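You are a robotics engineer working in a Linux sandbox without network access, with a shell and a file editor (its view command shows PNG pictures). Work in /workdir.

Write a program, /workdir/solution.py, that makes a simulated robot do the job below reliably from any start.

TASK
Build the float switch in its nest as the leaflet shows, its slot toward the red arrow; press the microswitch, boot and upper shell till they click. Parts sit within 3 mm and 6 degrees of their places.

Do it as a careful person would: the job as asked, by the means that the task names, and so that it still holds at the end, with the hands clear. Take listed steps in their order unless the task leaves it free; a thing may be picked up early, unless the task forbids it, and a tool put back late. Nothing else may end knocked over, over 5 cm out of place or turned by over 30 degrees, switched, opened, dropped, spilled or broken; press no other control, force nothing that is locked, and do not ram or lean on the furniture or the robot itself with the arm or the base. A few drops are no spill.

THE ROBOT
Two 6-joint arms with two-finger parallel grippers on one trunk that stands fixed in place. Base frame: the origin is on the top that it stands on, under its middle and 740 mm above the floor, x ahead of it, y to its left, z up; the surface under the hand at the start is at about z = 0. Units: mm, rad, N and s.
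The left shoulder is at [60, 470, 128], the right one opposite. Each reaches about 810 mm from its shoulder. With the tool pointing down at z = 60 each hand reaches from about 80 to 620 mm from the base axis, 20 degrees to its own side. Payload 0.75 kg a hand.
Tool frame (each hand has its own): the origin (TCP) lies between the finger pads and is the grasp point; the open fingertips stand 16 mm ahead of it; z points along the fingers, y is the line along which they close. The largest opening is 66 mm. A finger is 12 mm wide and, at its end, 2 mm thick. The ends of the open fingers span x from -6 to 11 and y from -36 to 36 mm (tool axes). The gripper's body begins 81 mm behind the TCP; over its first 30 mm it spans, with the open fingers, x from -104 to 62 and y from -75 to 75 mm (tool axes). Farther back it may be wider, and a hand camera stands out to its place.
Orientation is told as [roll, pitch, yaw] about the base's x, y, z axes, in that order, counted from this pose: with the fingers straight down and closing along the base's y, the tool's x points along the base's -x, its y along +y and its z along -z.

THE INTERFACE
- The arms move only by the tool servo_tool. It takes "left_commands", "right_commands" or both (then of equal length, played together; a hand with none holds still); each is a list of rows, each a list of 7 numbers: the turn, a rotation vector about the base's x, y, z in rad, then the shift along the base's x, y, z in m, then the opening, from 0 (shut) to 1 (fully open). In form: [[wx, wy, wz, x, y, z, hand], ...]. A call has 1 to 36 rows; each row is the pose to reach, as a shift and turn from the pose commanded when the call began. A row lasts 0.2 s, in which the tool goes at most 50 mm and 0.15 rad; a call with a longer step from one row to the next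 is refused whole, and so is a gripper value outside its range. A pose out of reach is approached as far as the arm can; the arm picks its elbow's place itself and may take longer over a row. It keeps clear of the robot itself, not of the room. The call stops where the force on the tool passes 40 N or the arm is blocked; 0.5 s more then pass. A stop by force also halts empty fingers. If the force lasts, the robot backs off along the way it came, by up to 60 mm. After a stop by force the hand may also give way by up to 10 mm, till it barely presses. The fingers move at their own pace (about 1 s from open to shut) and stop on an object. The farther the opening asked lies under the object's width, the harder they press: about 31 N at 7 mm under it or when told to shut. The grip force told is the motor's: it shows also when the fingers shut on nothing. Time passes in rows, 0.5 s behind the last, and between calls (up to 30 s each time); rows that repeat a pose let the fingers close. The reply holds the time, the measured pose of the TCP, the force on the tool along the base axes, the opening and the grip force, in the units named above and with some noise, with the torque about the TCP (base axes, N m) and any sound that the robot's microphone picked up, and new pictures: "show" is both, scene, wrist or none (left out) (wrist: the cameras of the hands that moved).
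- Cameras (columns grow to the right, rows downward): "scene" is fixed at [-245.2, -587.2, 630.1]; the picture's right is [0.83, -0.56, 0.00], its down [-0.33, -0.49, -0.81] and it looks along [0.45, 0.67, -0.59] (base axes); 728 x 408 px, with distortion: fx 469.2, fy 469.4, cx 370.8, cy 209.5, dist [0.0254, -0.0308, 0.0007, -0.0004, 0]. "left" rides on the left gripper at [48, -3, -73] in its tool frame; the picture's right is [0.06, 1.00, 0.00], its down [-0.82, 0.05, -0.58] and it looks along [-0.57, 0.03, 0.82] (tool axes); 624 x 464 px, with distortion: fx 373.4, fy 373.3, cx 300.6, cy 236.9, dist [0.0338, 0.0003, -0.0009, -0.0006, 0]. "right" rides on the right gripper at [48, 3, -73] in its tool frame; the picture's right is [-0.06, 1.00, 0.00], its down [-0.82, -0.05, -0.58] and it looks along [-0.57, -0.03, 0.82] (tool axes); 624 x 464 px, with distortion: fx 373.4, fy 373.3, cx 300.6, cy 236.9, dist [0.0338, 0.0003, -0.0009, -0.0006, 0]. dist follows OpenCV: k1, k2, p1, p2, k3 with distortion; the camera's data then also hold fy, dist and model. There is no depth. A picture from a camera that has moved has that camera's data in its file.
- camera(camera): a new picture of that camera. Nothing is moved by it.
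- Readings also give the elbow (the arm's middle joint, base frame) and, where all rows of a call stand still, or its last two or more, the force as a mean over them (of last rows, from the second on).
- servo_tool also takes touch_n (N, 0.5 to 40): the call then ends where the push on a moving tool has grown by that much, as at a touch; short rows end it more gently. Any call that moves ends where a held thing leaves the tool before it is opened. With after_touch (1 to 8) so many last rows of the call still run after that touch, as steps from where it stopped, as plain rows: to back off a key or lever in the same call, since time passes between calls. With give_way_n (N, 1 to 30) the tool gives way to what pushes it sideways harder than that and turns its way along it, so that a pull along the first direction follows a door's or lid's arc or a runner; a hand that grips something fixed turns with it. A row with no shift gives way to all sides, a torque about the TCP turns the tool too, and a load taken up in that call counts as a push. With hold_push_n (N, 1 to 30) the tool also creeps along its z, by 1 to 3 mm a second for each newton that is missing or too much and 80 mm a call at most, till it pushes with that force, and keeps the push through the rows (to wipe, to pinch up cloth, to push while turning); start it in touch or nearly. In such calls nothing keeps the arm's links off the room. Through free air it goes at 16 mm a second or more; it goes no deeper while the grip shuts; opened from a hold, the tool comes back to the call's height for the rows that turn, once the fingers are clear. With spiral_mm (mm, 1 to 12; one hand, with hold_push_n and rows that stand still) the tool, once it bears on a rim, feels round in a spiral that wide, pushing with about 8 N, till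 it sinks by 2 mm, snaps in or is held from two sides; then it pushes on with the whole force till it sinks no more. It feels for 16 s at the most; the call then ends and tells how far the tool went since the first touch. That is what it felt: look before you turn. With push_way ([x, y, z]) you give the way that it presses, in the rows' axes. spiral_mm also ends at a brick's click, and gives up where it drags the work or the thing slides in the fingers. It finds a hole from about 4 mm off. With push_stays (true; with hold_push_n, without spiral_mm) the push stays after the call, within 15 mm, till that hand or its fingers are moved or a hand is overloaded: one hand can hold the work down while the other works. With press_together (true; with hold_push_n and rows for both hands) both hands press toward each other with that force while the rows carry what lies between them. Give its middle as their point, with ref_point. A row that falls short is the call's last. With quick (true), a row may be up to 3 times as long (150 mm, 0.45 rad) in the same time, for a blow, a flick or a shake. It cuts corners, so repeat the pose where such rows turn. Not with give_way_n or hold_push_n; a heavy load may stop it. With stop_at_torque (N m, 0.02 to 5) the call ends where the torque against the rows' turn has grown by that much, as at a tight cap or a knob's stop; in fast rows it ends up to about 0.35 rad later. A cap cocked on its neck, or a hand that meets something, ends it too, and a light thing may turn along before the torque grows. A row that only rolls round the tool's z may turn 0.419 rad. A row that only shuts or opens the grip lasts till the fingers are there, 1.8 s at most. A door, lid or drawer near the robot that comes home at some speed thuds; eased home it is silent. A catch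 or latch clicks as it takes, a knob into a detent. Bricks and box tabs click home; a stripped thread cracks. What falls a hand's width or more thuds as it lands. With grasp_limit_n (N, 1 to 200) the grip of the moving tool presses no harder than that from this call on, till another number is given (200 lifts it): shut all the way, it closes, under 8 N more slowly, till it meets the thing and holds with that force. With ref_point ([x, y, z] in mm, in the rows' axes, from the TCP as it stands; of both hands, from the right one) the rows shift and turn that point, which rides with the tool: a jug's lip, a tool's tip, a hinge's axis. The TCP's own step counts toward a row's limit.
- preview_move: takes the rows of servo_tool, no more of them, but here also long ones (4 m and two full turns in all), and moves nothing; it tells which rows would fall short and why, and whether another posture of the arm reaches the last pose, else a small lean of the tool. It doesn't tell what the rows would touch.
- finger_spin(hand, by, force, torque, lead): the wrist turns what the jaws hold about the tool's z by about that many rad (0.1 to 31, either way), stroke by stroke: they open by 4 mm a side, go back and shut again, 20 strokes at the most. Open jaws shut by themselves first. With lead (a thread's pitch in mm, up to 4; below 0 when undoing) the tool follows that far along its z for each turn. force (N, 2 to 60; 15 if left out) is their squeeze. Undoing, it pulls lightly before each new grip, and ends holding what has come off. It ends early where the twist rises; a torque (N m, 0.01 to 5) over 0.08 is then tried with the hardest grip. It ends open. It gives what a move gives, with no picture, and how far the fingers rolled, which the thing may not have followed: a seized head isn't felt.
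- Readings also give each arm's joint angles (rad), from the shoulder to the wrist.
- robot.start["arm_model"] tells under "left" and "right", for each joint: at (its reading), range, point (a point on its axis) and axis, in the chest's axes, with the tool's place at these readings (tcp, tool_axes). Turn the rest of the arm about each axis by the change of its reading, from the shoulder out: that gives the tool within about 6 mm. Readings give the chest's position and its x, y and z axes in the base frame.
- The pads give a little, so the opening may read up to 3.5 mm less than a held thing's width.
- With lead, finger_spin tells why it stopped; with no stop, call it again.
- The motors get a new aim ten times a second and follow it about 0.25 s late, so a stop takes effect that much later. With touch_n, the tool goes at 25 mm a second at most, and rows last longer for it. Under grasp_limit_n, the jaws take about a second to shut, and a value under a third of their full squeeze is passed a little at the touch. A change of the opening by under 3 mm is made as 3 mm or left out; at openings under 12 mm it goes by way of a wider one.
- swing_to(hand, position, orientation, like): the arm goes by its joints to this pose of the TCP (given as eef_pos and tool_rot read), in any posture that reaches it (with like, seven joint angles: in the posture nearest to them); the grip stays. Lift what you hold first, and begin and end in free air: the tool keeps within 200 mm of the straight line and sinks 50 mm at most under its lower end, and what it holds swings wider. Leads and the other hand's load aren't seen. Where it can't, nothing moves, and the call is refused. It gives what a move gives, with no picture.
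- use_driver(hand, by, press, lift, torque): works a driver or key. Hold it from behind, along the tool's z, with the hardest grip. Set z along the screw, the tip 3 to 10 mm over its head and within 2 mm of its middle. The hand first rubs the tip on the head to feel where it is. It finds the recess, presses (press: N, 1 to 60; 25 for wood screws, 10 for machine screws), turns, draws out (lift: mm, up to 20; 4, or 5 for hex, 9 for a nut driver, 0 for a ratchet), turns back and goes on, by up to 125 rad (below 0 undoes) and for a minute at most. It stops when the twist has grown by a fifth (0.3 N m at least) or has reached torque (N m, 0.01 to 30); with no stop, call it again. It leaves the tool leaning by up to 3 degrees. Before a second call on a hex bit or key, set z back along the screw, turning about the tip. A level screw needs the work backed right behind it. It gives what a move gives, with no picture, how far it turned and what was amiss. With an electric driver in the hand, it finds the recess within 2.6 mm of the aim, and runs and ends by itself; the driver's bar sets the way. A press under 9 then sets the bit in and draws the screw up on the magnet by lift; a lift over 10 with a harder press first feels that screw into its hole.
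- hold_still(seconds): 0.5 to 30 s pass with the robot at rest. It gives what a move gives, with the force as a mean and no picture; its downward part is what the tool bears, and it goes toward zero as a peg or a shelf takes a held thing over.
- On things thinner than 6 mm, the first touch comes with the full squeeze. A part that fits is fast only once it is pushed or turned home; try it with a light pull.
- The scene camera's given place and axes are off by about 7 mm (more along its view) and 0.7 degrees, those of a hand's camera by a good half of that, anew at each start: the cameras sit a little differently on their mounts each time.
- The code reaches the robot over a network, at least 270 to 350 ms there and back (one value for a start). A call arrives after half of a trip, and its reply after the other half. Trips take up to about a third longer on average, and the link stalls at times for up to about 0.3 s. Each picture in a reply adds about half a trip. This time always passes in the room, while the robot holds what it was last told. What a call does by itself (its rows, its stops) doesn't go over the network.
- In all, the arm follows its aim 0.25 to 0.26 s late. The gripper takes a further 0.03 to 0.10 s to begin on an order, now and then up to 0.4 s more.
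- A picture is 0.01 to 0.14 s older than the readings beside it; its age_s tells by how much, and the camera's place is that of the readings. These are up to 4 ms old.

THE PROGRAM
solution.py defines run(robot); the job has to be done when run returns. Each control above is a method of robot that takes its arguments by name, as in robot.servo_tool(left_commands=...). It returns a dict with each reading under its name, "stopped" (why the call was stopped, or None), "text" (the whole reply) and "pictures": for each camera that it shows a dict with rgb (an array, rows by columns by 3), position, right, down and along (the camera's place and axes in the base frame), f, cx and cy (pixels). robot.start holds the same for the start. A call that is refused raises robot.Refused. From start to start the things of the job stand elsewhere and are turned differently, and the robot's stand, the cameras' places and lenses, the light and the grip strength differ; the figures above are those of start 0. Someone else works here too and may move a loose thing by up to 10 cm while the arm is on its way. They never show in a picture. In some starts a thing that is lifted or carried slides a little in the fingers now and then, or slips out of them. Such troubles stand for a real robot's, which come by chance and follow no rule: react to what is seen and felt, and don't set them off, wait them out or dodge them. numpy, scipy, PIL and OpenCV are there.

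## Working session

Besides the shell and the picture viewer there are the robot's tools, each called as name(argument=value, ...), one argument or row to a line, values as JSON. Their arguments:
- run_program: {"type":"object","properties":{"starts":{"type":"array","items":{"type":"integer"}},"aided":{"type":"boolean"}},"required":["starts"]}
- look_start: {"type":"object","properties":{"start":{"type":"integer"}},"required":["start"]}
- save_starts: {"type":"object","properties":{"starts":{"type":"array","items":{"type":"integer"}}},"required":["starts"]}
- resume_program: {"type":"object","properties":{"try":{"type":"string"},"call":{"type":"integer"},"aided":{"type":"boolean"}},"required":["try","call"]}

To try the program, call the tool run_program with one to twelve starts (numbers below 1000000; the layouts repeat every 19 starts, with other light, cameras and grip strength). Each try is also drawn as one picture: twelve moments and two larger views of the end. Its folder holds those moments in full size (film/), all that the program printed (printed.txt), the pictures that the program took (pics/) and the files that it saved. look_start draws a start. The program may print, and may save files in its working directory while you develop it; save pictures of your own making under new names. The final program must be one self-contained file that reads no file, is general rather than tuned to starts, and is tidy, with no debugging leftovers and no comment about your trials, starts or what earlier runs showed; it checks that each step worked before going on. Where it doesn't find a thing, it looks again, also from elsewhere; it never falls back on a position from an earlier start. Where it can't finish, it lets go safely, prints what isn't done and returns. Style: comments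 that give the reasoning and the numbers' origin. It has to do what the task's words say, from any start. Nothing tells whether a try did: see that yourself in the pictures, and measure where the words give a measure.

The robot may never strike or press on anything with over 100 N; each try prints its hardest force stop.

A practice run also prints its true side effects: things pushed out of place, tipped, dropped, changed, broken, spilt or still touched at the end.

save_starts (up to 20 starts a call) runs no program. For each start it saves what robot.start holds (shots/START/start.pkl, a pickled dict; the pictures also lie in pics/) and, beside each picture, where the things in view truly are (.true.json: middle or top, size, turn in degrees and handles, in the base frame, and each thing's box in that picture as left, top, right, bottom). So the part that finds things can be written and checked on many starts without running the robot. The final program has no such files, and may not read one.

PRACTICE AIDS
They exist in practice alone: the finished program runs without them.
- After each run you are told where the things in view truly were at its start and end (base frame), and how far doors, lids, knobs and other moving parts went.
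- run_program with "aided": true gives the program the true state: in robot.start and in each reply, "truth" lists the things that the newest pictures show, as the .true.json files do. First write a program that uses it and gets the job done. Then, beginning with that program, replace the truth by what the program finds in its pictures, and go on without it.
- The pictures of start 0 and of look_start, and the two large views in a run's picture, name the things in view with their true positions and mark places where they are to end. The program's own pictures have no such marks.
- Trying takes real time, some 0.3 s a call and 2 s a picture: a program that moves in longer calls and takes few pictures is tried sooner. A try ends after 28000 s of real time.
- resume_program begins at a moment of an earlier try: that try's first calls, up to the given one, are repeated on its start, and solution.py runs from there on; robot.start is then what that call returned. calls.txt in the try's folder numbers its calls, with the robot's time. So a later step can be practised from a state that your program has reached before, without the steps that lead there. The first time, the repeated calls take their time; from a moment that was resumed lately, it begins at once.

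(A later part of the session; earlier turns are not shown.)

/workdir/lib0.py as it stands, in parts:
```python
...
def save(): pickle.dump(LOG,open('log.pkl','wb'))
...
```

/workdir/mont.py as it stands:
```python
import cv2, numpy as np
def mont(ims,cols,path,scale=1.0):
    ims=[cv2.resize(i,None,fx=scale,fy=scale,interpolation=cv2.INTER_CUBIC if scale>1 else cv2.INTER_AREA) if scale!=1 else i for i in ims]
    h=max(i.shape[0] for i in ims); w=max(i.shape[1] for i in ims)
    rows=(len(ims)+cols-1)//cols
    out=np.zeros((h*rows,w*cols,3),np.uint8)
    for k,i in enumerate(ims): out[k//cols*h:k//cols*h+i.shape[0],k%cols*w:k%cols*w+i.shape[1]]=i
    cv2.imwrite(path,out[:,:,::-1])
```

View /workdir/tmp/a.png

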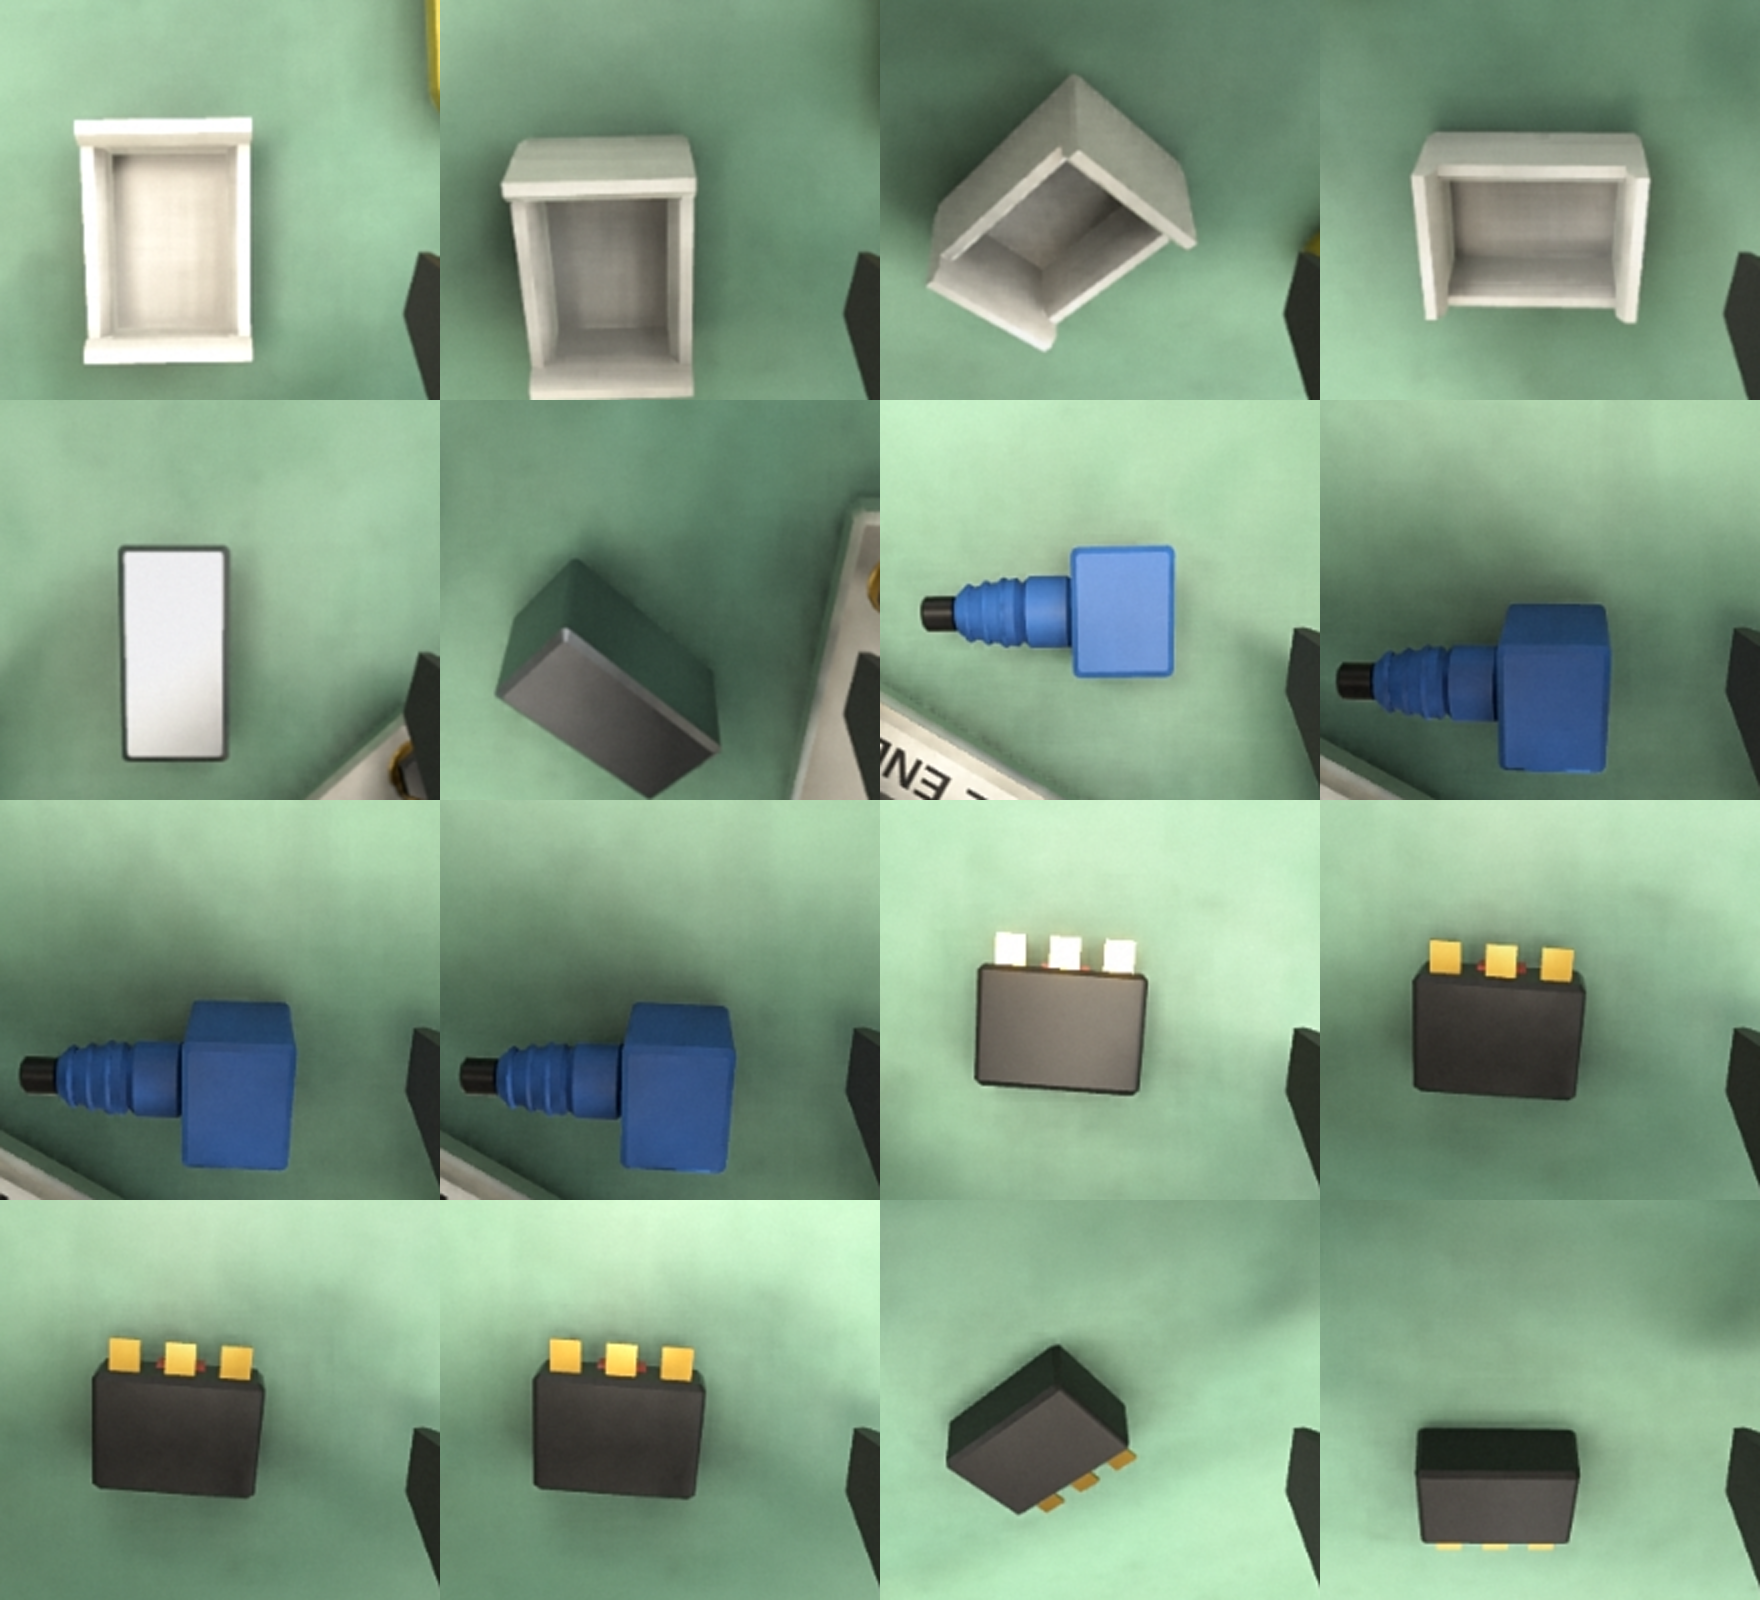

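View /workdir/tmp/b.png

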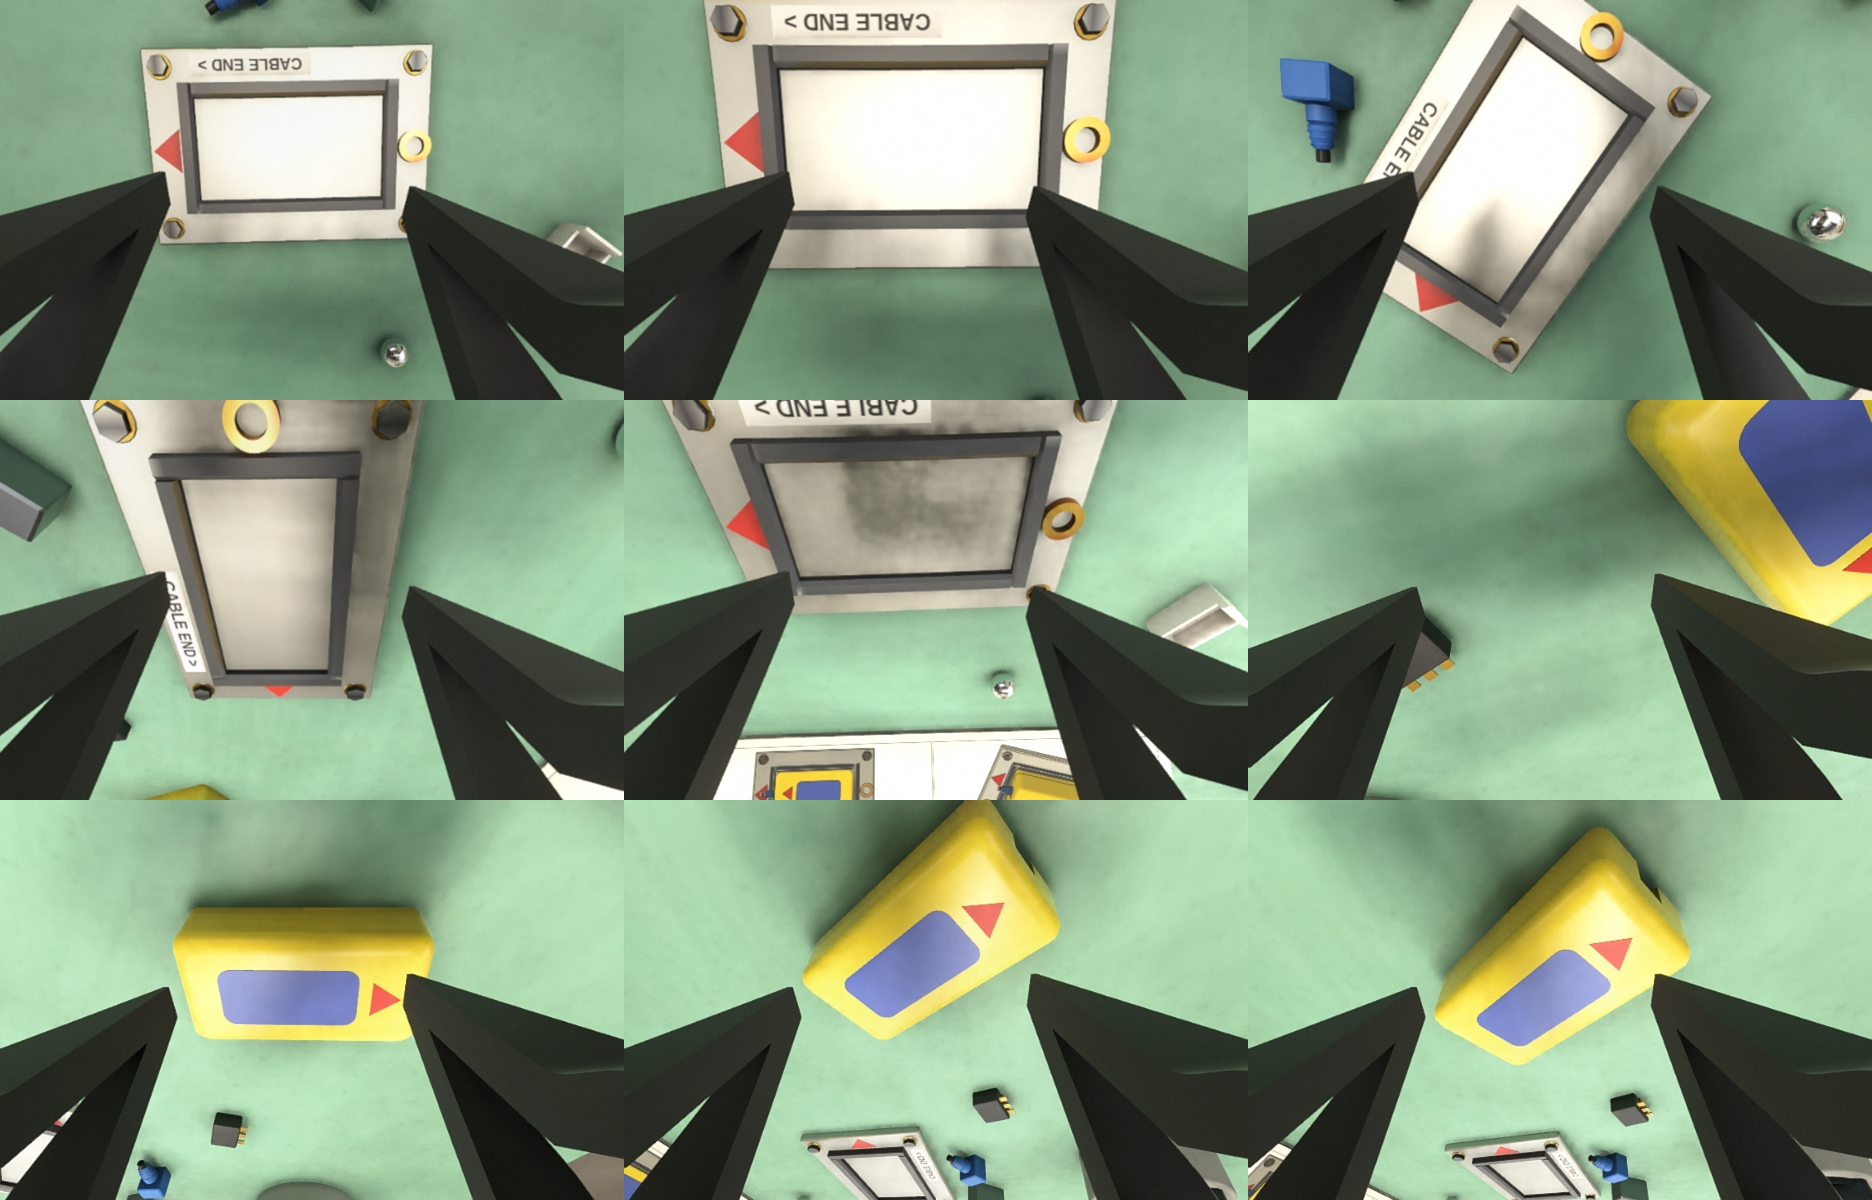

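```bash
cd /workdir; python3 -c "
import pickle
from mont import *
L=pickle.load(open('runs/003_start0/log.pkl','rb'))
im=lambda i:list(L[i]['o']['pictures'].values())[0]['rgb']
ims=[im(4)[90:270,120:440],im(5)[80:260,115:435]]
mont(ims,1,'tmp/a.png',4.5)
"
```

```text
(no output)
```

View /workdir/tmp/a.png

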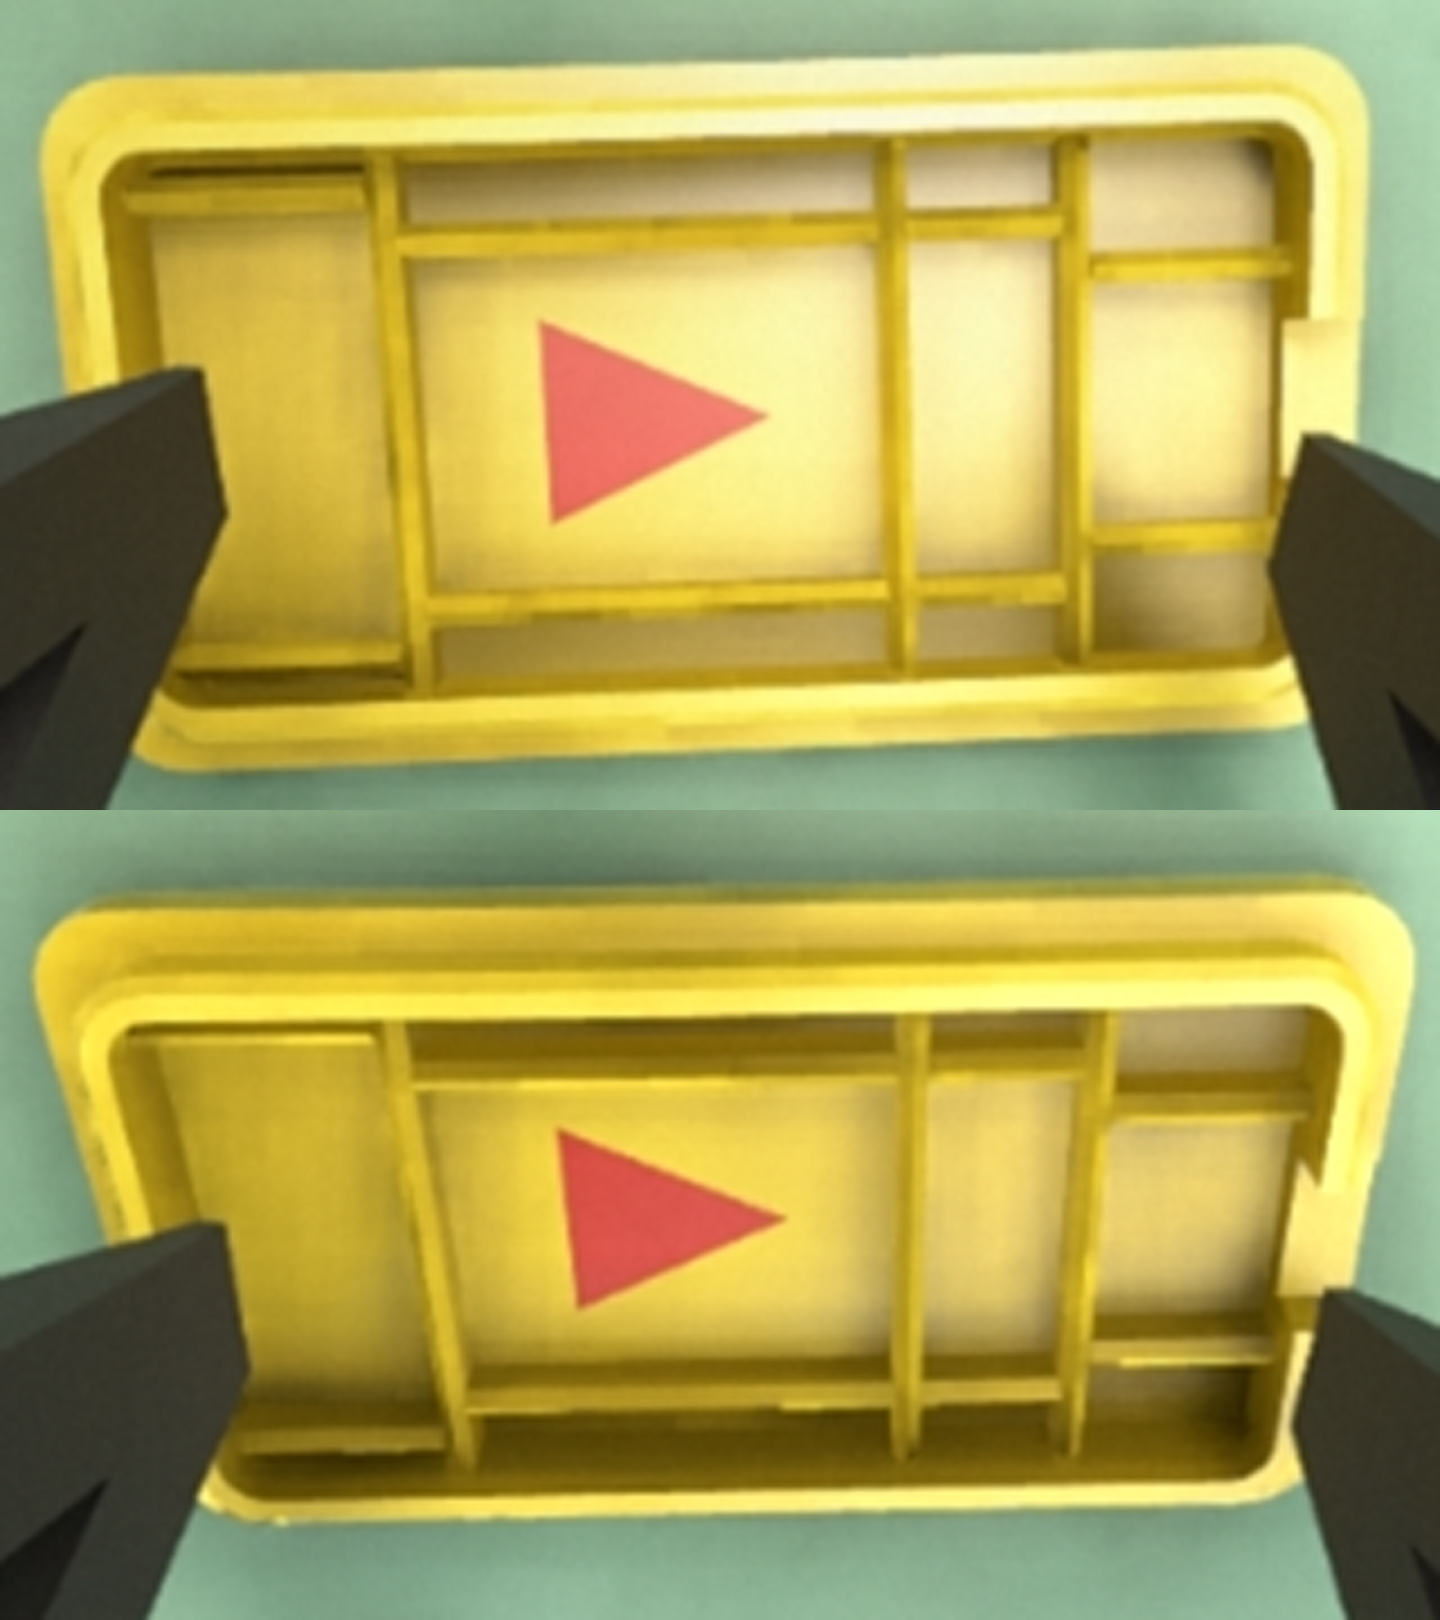

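```bash
cd /workdir; cat > geo.py <<'EOF'
import numpy as np, cv2
from scipy.spatial.transform import Rotation as Rot
def pose(R=None,p=(0,0,0)):
    T=np.eye(4); T[:3,3]=p
    if R is not None: T[:3,:3]=R
    return T
def rotv(w): return cv2.Rodrigues(np.asarray(w,float))[0]
def logr(R): return Rot.from_matrix(R[:3,:3]).as_rotvec()
def flat(x,y,z,yaw): return pose(rotv([0,0,yaw]),[x,y,z])
inv=np.linalg.inv
def ap(T,P): return np.asarray(P,float)@T[:3,:3].T+T[:3,3]
def ring(hx,hy,z,r=0,n=1,cx=0,cy=0):
    out=[]
    for k,(sx,sy) in enumerate(((1,1),(-1,1),(-1,-1),(1,-1))):
        for a in (np.linspace(0,np.pi/2,n) if n>1 else [0]):
            a=a+k*np.pi/2
            out.append([cx+sx*(hx-r)+r*np.cos(a),cy+sy*(hy-r)+r*np.sin(a),z])
    return np.array(out)
def disc(r,z,n=16,cx=0,cy=0,a0=0):
    a=np.arange(n)*2*np.pi/n+a0
    return np.c_[cx+r*np.cos(a),cy+r*np.sin(a),np.full(n,z)]
def loft(rings,caps=(True,True)):
    n=len(rings[0]); V=np.vstack(rings); F=[]
    for k in range(len(rings)-1):
        F+=[[k*n+i,k*n+(i+1)%n,(k+1)*n+(i+1)%n,(k+1)*n+i] for i in range(n)]
    if caps[0]: F.append(list(range(n))[::-1])
    if caps[1]: F.append(list(range(len(V)-n,len(V))))
    return V,F
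def decal(P): return np.array(P,float),[list(range(len(P)))]
def moved(T,s): return ap(T,s[0]),s[1]
def bar(axis,a0,a1,prof):
    "prism along x (0) or y (1) with profile [(u,z)...] counter-clockwise in (u,z)"
    pr=np.array(prof,float)
    if axis==0: return loft([np.c_[np.full(len(pr),a),pr] for a in (a0,a1)])
    return loft([np.c_[pr[:,0],np.full(len(pr),a),pr[:,1]] for a in (a1,a0)])
def cbox(hx,hy,z0,z1,c,cx=0,cy=0):
    return loft([ring(hx-c,hy-c,z0,.01,2,cx,cy),ring(hx,hy,z0+c,c,2,cx,cy),ring(hx,hy,z1-c,c,2,cx,cy),ring(hx-c,hy-c,z1,.01,2,cx,cy)])
class Mesh:
    def __init__(s,solids,step=1.5,skip=None):
        V=[];tri=[];E={};o=0
        for k,(v,F) in enumerate(solids):
            for f in F:
                p=v[f]; n=np.cross(p-p[0],np.roll(p,-1,0)-p[0]).sum(0); n=n/(np.linalg.norm(n)+1e-12)
                tri+=[[o+f[0],o+f[i],o+f[i+1]] for i in range(1,len(f)-1)]
                for a,b in zip(f,f[1:]+f[:1]): E.setdefault((o+min(a,b),o+max(a,b),k),[]).append(n)
            V.append(v); o+=len(v)
        s.V=np.vstack(V); s.tri=np.array(tri); rows=[]
        for e,((a,b,k),ns) in enumerate(E.items()):
            L=np.linalg.norm(s.V[a]-s.V[b]); n=int(round(L/step))
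            if L<0.4*step: continue
            n=max(n,1)
            crease=len(ns)==1 or ns[0]@ns[1]<np.cos(np.radians(33))
            rows+=[[a,b,(i+.5)/n,crease,e,k,*ns[0],*ns[-1]] for i in range(n)]
        r=np.array(rows); s.a,s.b,s.t=r[:,0].astype(int),r[:,1].astype(int),r[:,2:3]
        s.crease=r[:,3]>0; s.edge=r[:,4].astype(int); s.solid=r[:,5].astype(int); s.nA=r[:,6:9]; s.nB=r[:,9:12]
        s.P=s.points(s.V); d=s.V[s.b]-s.V[s.a]; s.D=d/np.linalg.norm(d,axis=1)[:,None]
        s.use=np.ones(len(r),bool) if skip is None else ~skip(s.P)
    def points(s,V): return V[s.a]*(1-s.t)+V[s.b]*s.t
    def front(s,T):
        t=ap(T,s.V)[s.tri]; d=np.linalg.det(t)
        return t[d<-1e-3]
    def seen(s,T,others=()):
        c=inv(T)[:3,3]-s.P
        fa=(c*s.nA).sum(1)>0; fb=(c*s.nB).sum(1)>0
        i=np.flatnonzero(s.use&((fa!=fb)|(s.crease&fa)))
        return i[~hidden(ap(T,s.P[i]),np.concatenate([s.front(T),*others]))]
def hidden(P,tris,margin=0.4):
    if len(tris)==0 or len(P)==0: return np.zeros(len(P),bool)
    M=inv(tris.transpose(0,2,1)).astype(np.float32)
    Q=(P*(1-margin/np.linalg.norm(P,axis=1))[:,None]).astype(np.float32).T
    a,b,c=(M[:,k]@Q for k in range(3))
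    return ((np.minimum(np.minimum(a,b),c)>1e-5)&(a+b+c>1)).any(0)
class Pic:
    def __init__(s,p):
        s.rgb=p['rgb']; s.f=np.array([p['f'],p.get('fy',p['f'])]); s.c=np.array([p['cx'],p['cy']]); s.k=np.array(p.get('dist',np.zeros(5)),float)
        u,_,vt=np.linalg.svd(np.c_[p['right'],p['down'],p['along']])
        s.T=pose(u@vt,p['position']); s.h,s.w=s.rgb.shape[:2]
        s.lab=cv2.cvtColor(cv2.GaussianBlur(s.rgb.astype(np.float32)/255,(0,0),0.6),cv2.COLOR_RGB2Lab)
    def proj(s,P):
        x=P[...,:2]/np.maximum(P[...,2:],1); r2=np.minimum((x*x).sum(-1,keepdims=True),2); k=s.k
        xy=x[...,0]*x[...,1]
        t=np.stack([2*k[2]*xy+k[3]*(r2[...,0]+2*x[...,0]**2),k[2]*(r2[...,0]+2*x[...,1]**2)+2*k[3]*xy],-1)
        return (x*(1+r2*(k[0]+r2*(k[1]+r2*k[4])))+t)*s.f+s.c
    def rays(s,uv):
        K=np.array([[s.f[0],0,s.c[0]],[0,s.f[1],s.c[1]],[0,0,1]])
        x=cv2.undistortPoints(np.asarray(uv,float).reshape(-1,1,2),K,s.k)[:,0]
        return np.c_[x,np.ones(len(x))]
    def onplane(s,uv,z,T=None):
        T=s.T if T is None else T
        d=s.rays(uv)@T[:3,:3].T
        return T[:3,3]+d*((z-T[2,3])/d[:,2:])
    def sample(s,uv,img=None):
        uv=uv.astype(np.float32)
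        return cv2.remap(s.lab if img is None else img,uv[...,0],uv[...,1],cv2.INTER_LINEAR,borderMode=cv2.BORDER_REPLICATE)
def match(pic,mesh,T,idx,sig,mask=None,floor=1.5):
    P=ap(T,mesh.P[idx]); uv=pic.proj(P); d=pic.proj(P+0.2*mesh.D[idx]@T[:3,:3].T)-uv
    d/=np.linalg.norm(d,axis=1)[:,None]+1e-9; n=np.c_[-d[:,1],d[:,0]]
    R=int(np.ceil(2.5*sig))+1; S=np.arange(-2*R,2*R+1)*0.5
    q=uv[:,None]+S[None,:,None]*n[:,None]
    I=sum(pic.sample(q+k*d[:,None]) for k in (-1.3,0,1.3))/3
    g=np.linalg.norm(I[:,2:]-I[:,:-2],axis=2)
    pk=(g[:,1:-1]>=g[:,2:])&(g[:,1:-1]>g[:,:-2])&(g[:,1:-1]>floor)
    S=S[2:-2]; sc=pk*np.sqrt(g[:,1:-1])*np.exp(-S**2/(2*sig**2))
    j=sc.argmax(1); r=np.arange(len(j)); a,b,c=g[r,j],g[r,j+1],g[r,j+2]
    off=S[j]+0.25*(a-c)/np.minimum(a-2*b+c,-1e-6)
    ok=(sc[r,j]>0)&(uv>2).all(1)&(uv<[pic.w-3,pic.h-3]).all(1)&(P[:,2]>10)
    if mask is not None: ok&=pic.sample(uv[:,None],mask)[:,0]==0
    w=ok*np.minimum(b/6,1)
    return uv,n,np.where(ok,off,0),w
def fit(pic,mesh,T,sigs=(6,4,3,2,1.5,1,1,0.8),mask=None,prior=(10,0.1)):
    c=mesh.V.mean(0)
    for sig in sigs:
        idx=mesh.seen(T); uv,n,off,w=match(pic,mesh,T,idx,sig,mask)
        P=ap(T,mesh.P[idx]); C=ap(T,c); nf=n*pic.f/P[:,2:]
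        G=np.c_[nf,-(nf*P[:,:2]).sum(1)/P[:,2]]
        J=np.c_[np.cross(P-C,G),G]; x=np.zeros(6); r=off
        for _ in range(4):
            ww=w/(1+(r/(0.6*sig))**2)
            x=np.linalg.solve((J*ww[:,None]).T@J+np.diag([1/prior[1]**2]*3+[1/prior[0]**2]*3)*sig**2,J.T@(ww*off)); r=off-J@x
        R=rotv(x[:3]); T=pose(R,C+x[3:]-R@C)@T
    return T,(w*np.exp(-r**2/2)).sum()/len(w)
def draw(pic,items,scale=3,box=None,pad=12):
    pts=[pic.proj(ap(T,m.P[m.seen(T)])) for m,T in items]
    a=np.vstack(pts)
    if box is None: box=np.r_[np.maximum(a.min(0)-pad,0),np.minimum(a.max(0)+pad,[pic.w,pic.h])].astype(int)
    im=cv2.resize(pic.rgb[box[1]:box[3],box[0]:box[2]],None,fx=scale,fy=scale,interpolation=cv2.INTER_CUBIC)
    for k,p in enumerate(pts):
        for u in (p-box[:2]+.5)*scale-.5: cv2.circle(im,tuple(int(v) for v in np.round(u*16)),14,[(255,0,255),(0,90,255),(255,0,0)][k%3],-1,cv2.LINE_AA,4)
    return im
EOF
cat > calib.py <<'EOF'
from geo import *
from mont import mont
import pickle
def joint(build,par,free,pics,Ts,sigs=(1.5,1.2,1,1,0.8,0.8),masks=None,skip=None,posew=None):
    par=dict(par); Ts=list(Ts); nf=len(free); par0=dict(par)
    for sig in sigs:
        m=Mesh(build(par),skip=skip); dP=[]
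        for k in free:
            q=dict(par); q[k]+=0.01; dP.append((m.points(np.vstack([s[0] for s in build(q)]))-m.P)/0.01)
        Js=[];offs=[];ws=[]
        for i,(pic,T) in enumerate(zip(pics,Ts)):
            idx=m.seen(T); uv,n,off,w=match(pic,m,T,idx,sig,None if masks is None else masks[i])
            P=ap(T,m.P[idx]); C=T[:3,3]; g=n*pic.f/P[:,2:]; G=np.c_[g,-(g*P[:,:2]).sum(1)/P[:,2]]
            J=np.zeros((len(idx),nf+6*len(pics))); J[:,nf+6*i:nf+6*i+6]=np.c_[np.cross(P-C,G),G]
            for k in range(nf): J[:,k]=((dP[k][idx]@T[:3,:3].T)*G).sum(1)
            Js.append(J);offs.append(off);ws.append(w)
        J=np.vstack(Js);off=np.concatenate(offs);w=np.concatenate(ws); r=off
        D=np.diag([1.0]*nf+([100]*3+[0.05]*3)*len(pics))
        for _ in range(5):
            ww=w/(1+(r/(0.6*sig))**2); H=(J*ww[:,None]).T@J+D; x=np.linalg.solve(H,J.T@(ww*off)); r=off-J@x
        for k in range(nf): par[free[k]]+=x[k]
        for i,T in enumerate(Ts):
            y=x[nf+6*i:nf+6*i+6]; R=rotv(y[:3]); C=T[:3,3]; Ts[i]=pose(R,C+y[3:]-R@C)@T
    sd=np.sqrt(np.diag(inv(H)))[:nf]
    print(' '.join(f'{k}={par[k]:.2f}({s:.2f})' for k,s in zip(free,sd)),' rms',np.sqrt((ww*r*r).sum()/ww.sum()).round(2))
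    return par,Ts
def fingermask(pics):
    m=np.max([p.lab[...,0] for p in pics],0)<35
    return cv2.dilate(m.astype(np.uint8),np.ones((7,7)))
def load(run,idx):
    L=pickle.load(open(f'runs/{run}/log.pkl','rb'))
    return [Pic(list(L[i]['o']['pictures'].values())[0]) for i in idx]
def center(pic,m,T,blob):
    uv=pic.proj(ap(T,m.V)); h=cv2.convexHull(uv.astype(np.float32)); M=cv2.moments(h); c=np.array([M['m10'],M['m01']])/M['m00']
    ys,xs=np.nonzero(blob); t=np.array([xs.mean(),ys.mean()])
    a,b=pic.rays([c,t]); w=np.cross(a/np.linalg.norm(a),b/np.linalg.norm(b))
    return pose(rotv(w))@T
def biggest(mask,near=None):
    n,l,st,ce=cv2.connectedComponentsWithStats(mask.astype(np.uint8))
    sc=st[1:,4].astype(float)
    if near is not None: sc=sc*np.exp(-((ce[1:]-near)**2).sum(1)/2/50**2)
    b=(l==1+sc.argmax()).astype(np.uint8); ys,xs=np.nonzero(b)
    return cv2.fillConvexPoly(b,cv2.convexHull(np.c_[xs,ys].astype(np.int32)),1)
EOF
cat > c_lower.py <<'EOF'
from calib import *
def rib(axis,a0,a1,u,q):
    return bar(axis,a0,a1,[(u-q['rw'],q['fz']),(u+q['rw'],q['fz']),(u+q['rw'],q['rs']),(u,q['rz']),(u-q['rw'],q['rs'])])
def build(q):
    R=lambda d,z:ring(55-d,29-d,z,max(q['r']-d,1.5) if d<5 else q['ri'],5)
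    s=[loft([R(q['bi'],0),R(0,q['bz']),R(0,q['sz']),R(q['lo'],q['sz']),R(q['lo'],q['lz']),R(q['lt'],q['tz']),R(q['li'],q['tz']),R(q['li'],q['fz'])])]
    hy=29-q['li']; hx=55-q['li']
    s+=[rib(1,-hy,hy,q[k],q) for k in ('x1','x2','x3')]
    for sg in (1,-1):
        s+=[rib(0,-hx,q['x1'],sg*q['y1'],q),rib(0,q['x1'],q['x3'],sg*q['y2'],q),rib(0,q['x3'],hx,sg*q['y3'],q)]
    z=q['fz']+.05
    s.append(decal([[q['t1'],0,z],[q['t0'],q['tw'],z],[q['t0'],-q['tw'],z]]))
    return s
par=dict(r=7,ri=3,bi=2,bz=2,sz=9,lo=3.2,lz=13,lt=4.5,tz=15,li=6.5,fz=2.5,rw=1,rs=6,rz=8,x1=-28,x2=16,x3=31,y1=20.5,y2=16,y3=12,t0=-15,t1=4.5,tw=9)
if __name__=='__main__':
    pics=load('003_start0',range(2,11)); fm=fingermask(load('003_start0',range(2,24)[:9])+load('003_start0',(12,13,14,15,17,18,19,20,21)))
    skip=lambda P:(P[:,0]>47)&(abs(P[:,1])<8)&(P[:,2]>5)
    m=Mesh(build(par),skip=skip); Ts=[]
    for p in pics:
        T=inv(p.T)@flat(295,298,0,np.radians(148)); T=center(p,m,T,biggest((p.lab[...,2]>35)))
        T,s=fit(p,m,T,mask=fm); Ts.append(T); print(round(s,2),end=' ')
    free=[k for k in par if k not in('tz',)]
    for _ in range(2): par,Ts=joint(build,par,free,pics,Ts,masks=[fm]*9,skip=skip)
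    m=Mesh(build(par),skip=skip)
    for p,T in zip(pics,Ts):
        W=p.T@T; print(W[:3,3].round(1),np.degrees(Rot.from_matrix(W[:3,:3]).as_euler('xyz')).round(1))
    mont([draw(pics[i],[(m,Ts[i])],3) for i in (2,3,6,8)],2,'tmp/a.png')
    pickle.dump((par,Ts),open('tmp/lower.pkl','wb')); np.save('tmp/fm_left.npy',fm)
EOF
python3 c_lower.py
```

```text
0.6 0.54 0.42 0.48 0.66 0.48 0.49 0.57 0.57 r=7.10(0.09) ri=3.84(0.13) bi=2.00(1.00) bz=3.37(0.11) sz=8.96(0.06) lo=3.40(0.02) lz=13.77(0.05) lt=4.62(0.02) li=6.67(0.02) fz=4.04(0.06) rw=1.25(0.02) rs=3.94(0.44) rz=6.43(0.06) x1=-28.41(0.04) x2=15.26(0.03) x3=31.10(0.03) y1=20.24(0.04) y2=16.18(0.02) y3=12.05(0.03) t0=-15.92(0.05) t1=4.03(0.16) tw=8.97(0.07)  rms 0.34
r=7.11(0.09) ri=3.85(0.13) bi=2.00(1.00) bz=3.37(0.11) sz=8.97(0.06) lo=3.41(0.02) lz=13.76(0.05) lt=4.62(0.02) li=6.67(0.02) fz=3.94(0.06) rw=1.33(0.01) rs=3.69(0.13) rz=6.37(0.06) x1=-28.59(0.04) x2=15.18(0.03) x3=31.10(0.03) y1=20.22(0.03) y2=16.14(0.02) y3=12.02(0.02) t0=-15.96(0.05) t1=4.00(0.16) tw=8.98(0.07)  rms 0.35
[299.1 292.6  -5.2] [ -0.9  -0.  151.9]
[298.5 291.8  -5.4] [ -0.9   0.4 151.9]
[300.9 300.   -4.5] [ -0.7  -1.3 152.1]
[301.4 300.2  -2.2] [1.000e-01 4.000e-01 1.523e+02]
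[299.4 291.4  -1.9] [  0.4   0.3 152.2]
[290.9 292.8  -1.7] [-1.000e-01  3.000e-01  1.522e+02]
[295.5 290.   -0.5] [ 6.000e-01 -1.000e-01  1.522e+02]
[300.8 294.7   1.7] [ -0.6  -2.1 152.3]
[297.5 302.6  -1.2] [ -1.7   1.9 152. ]
```

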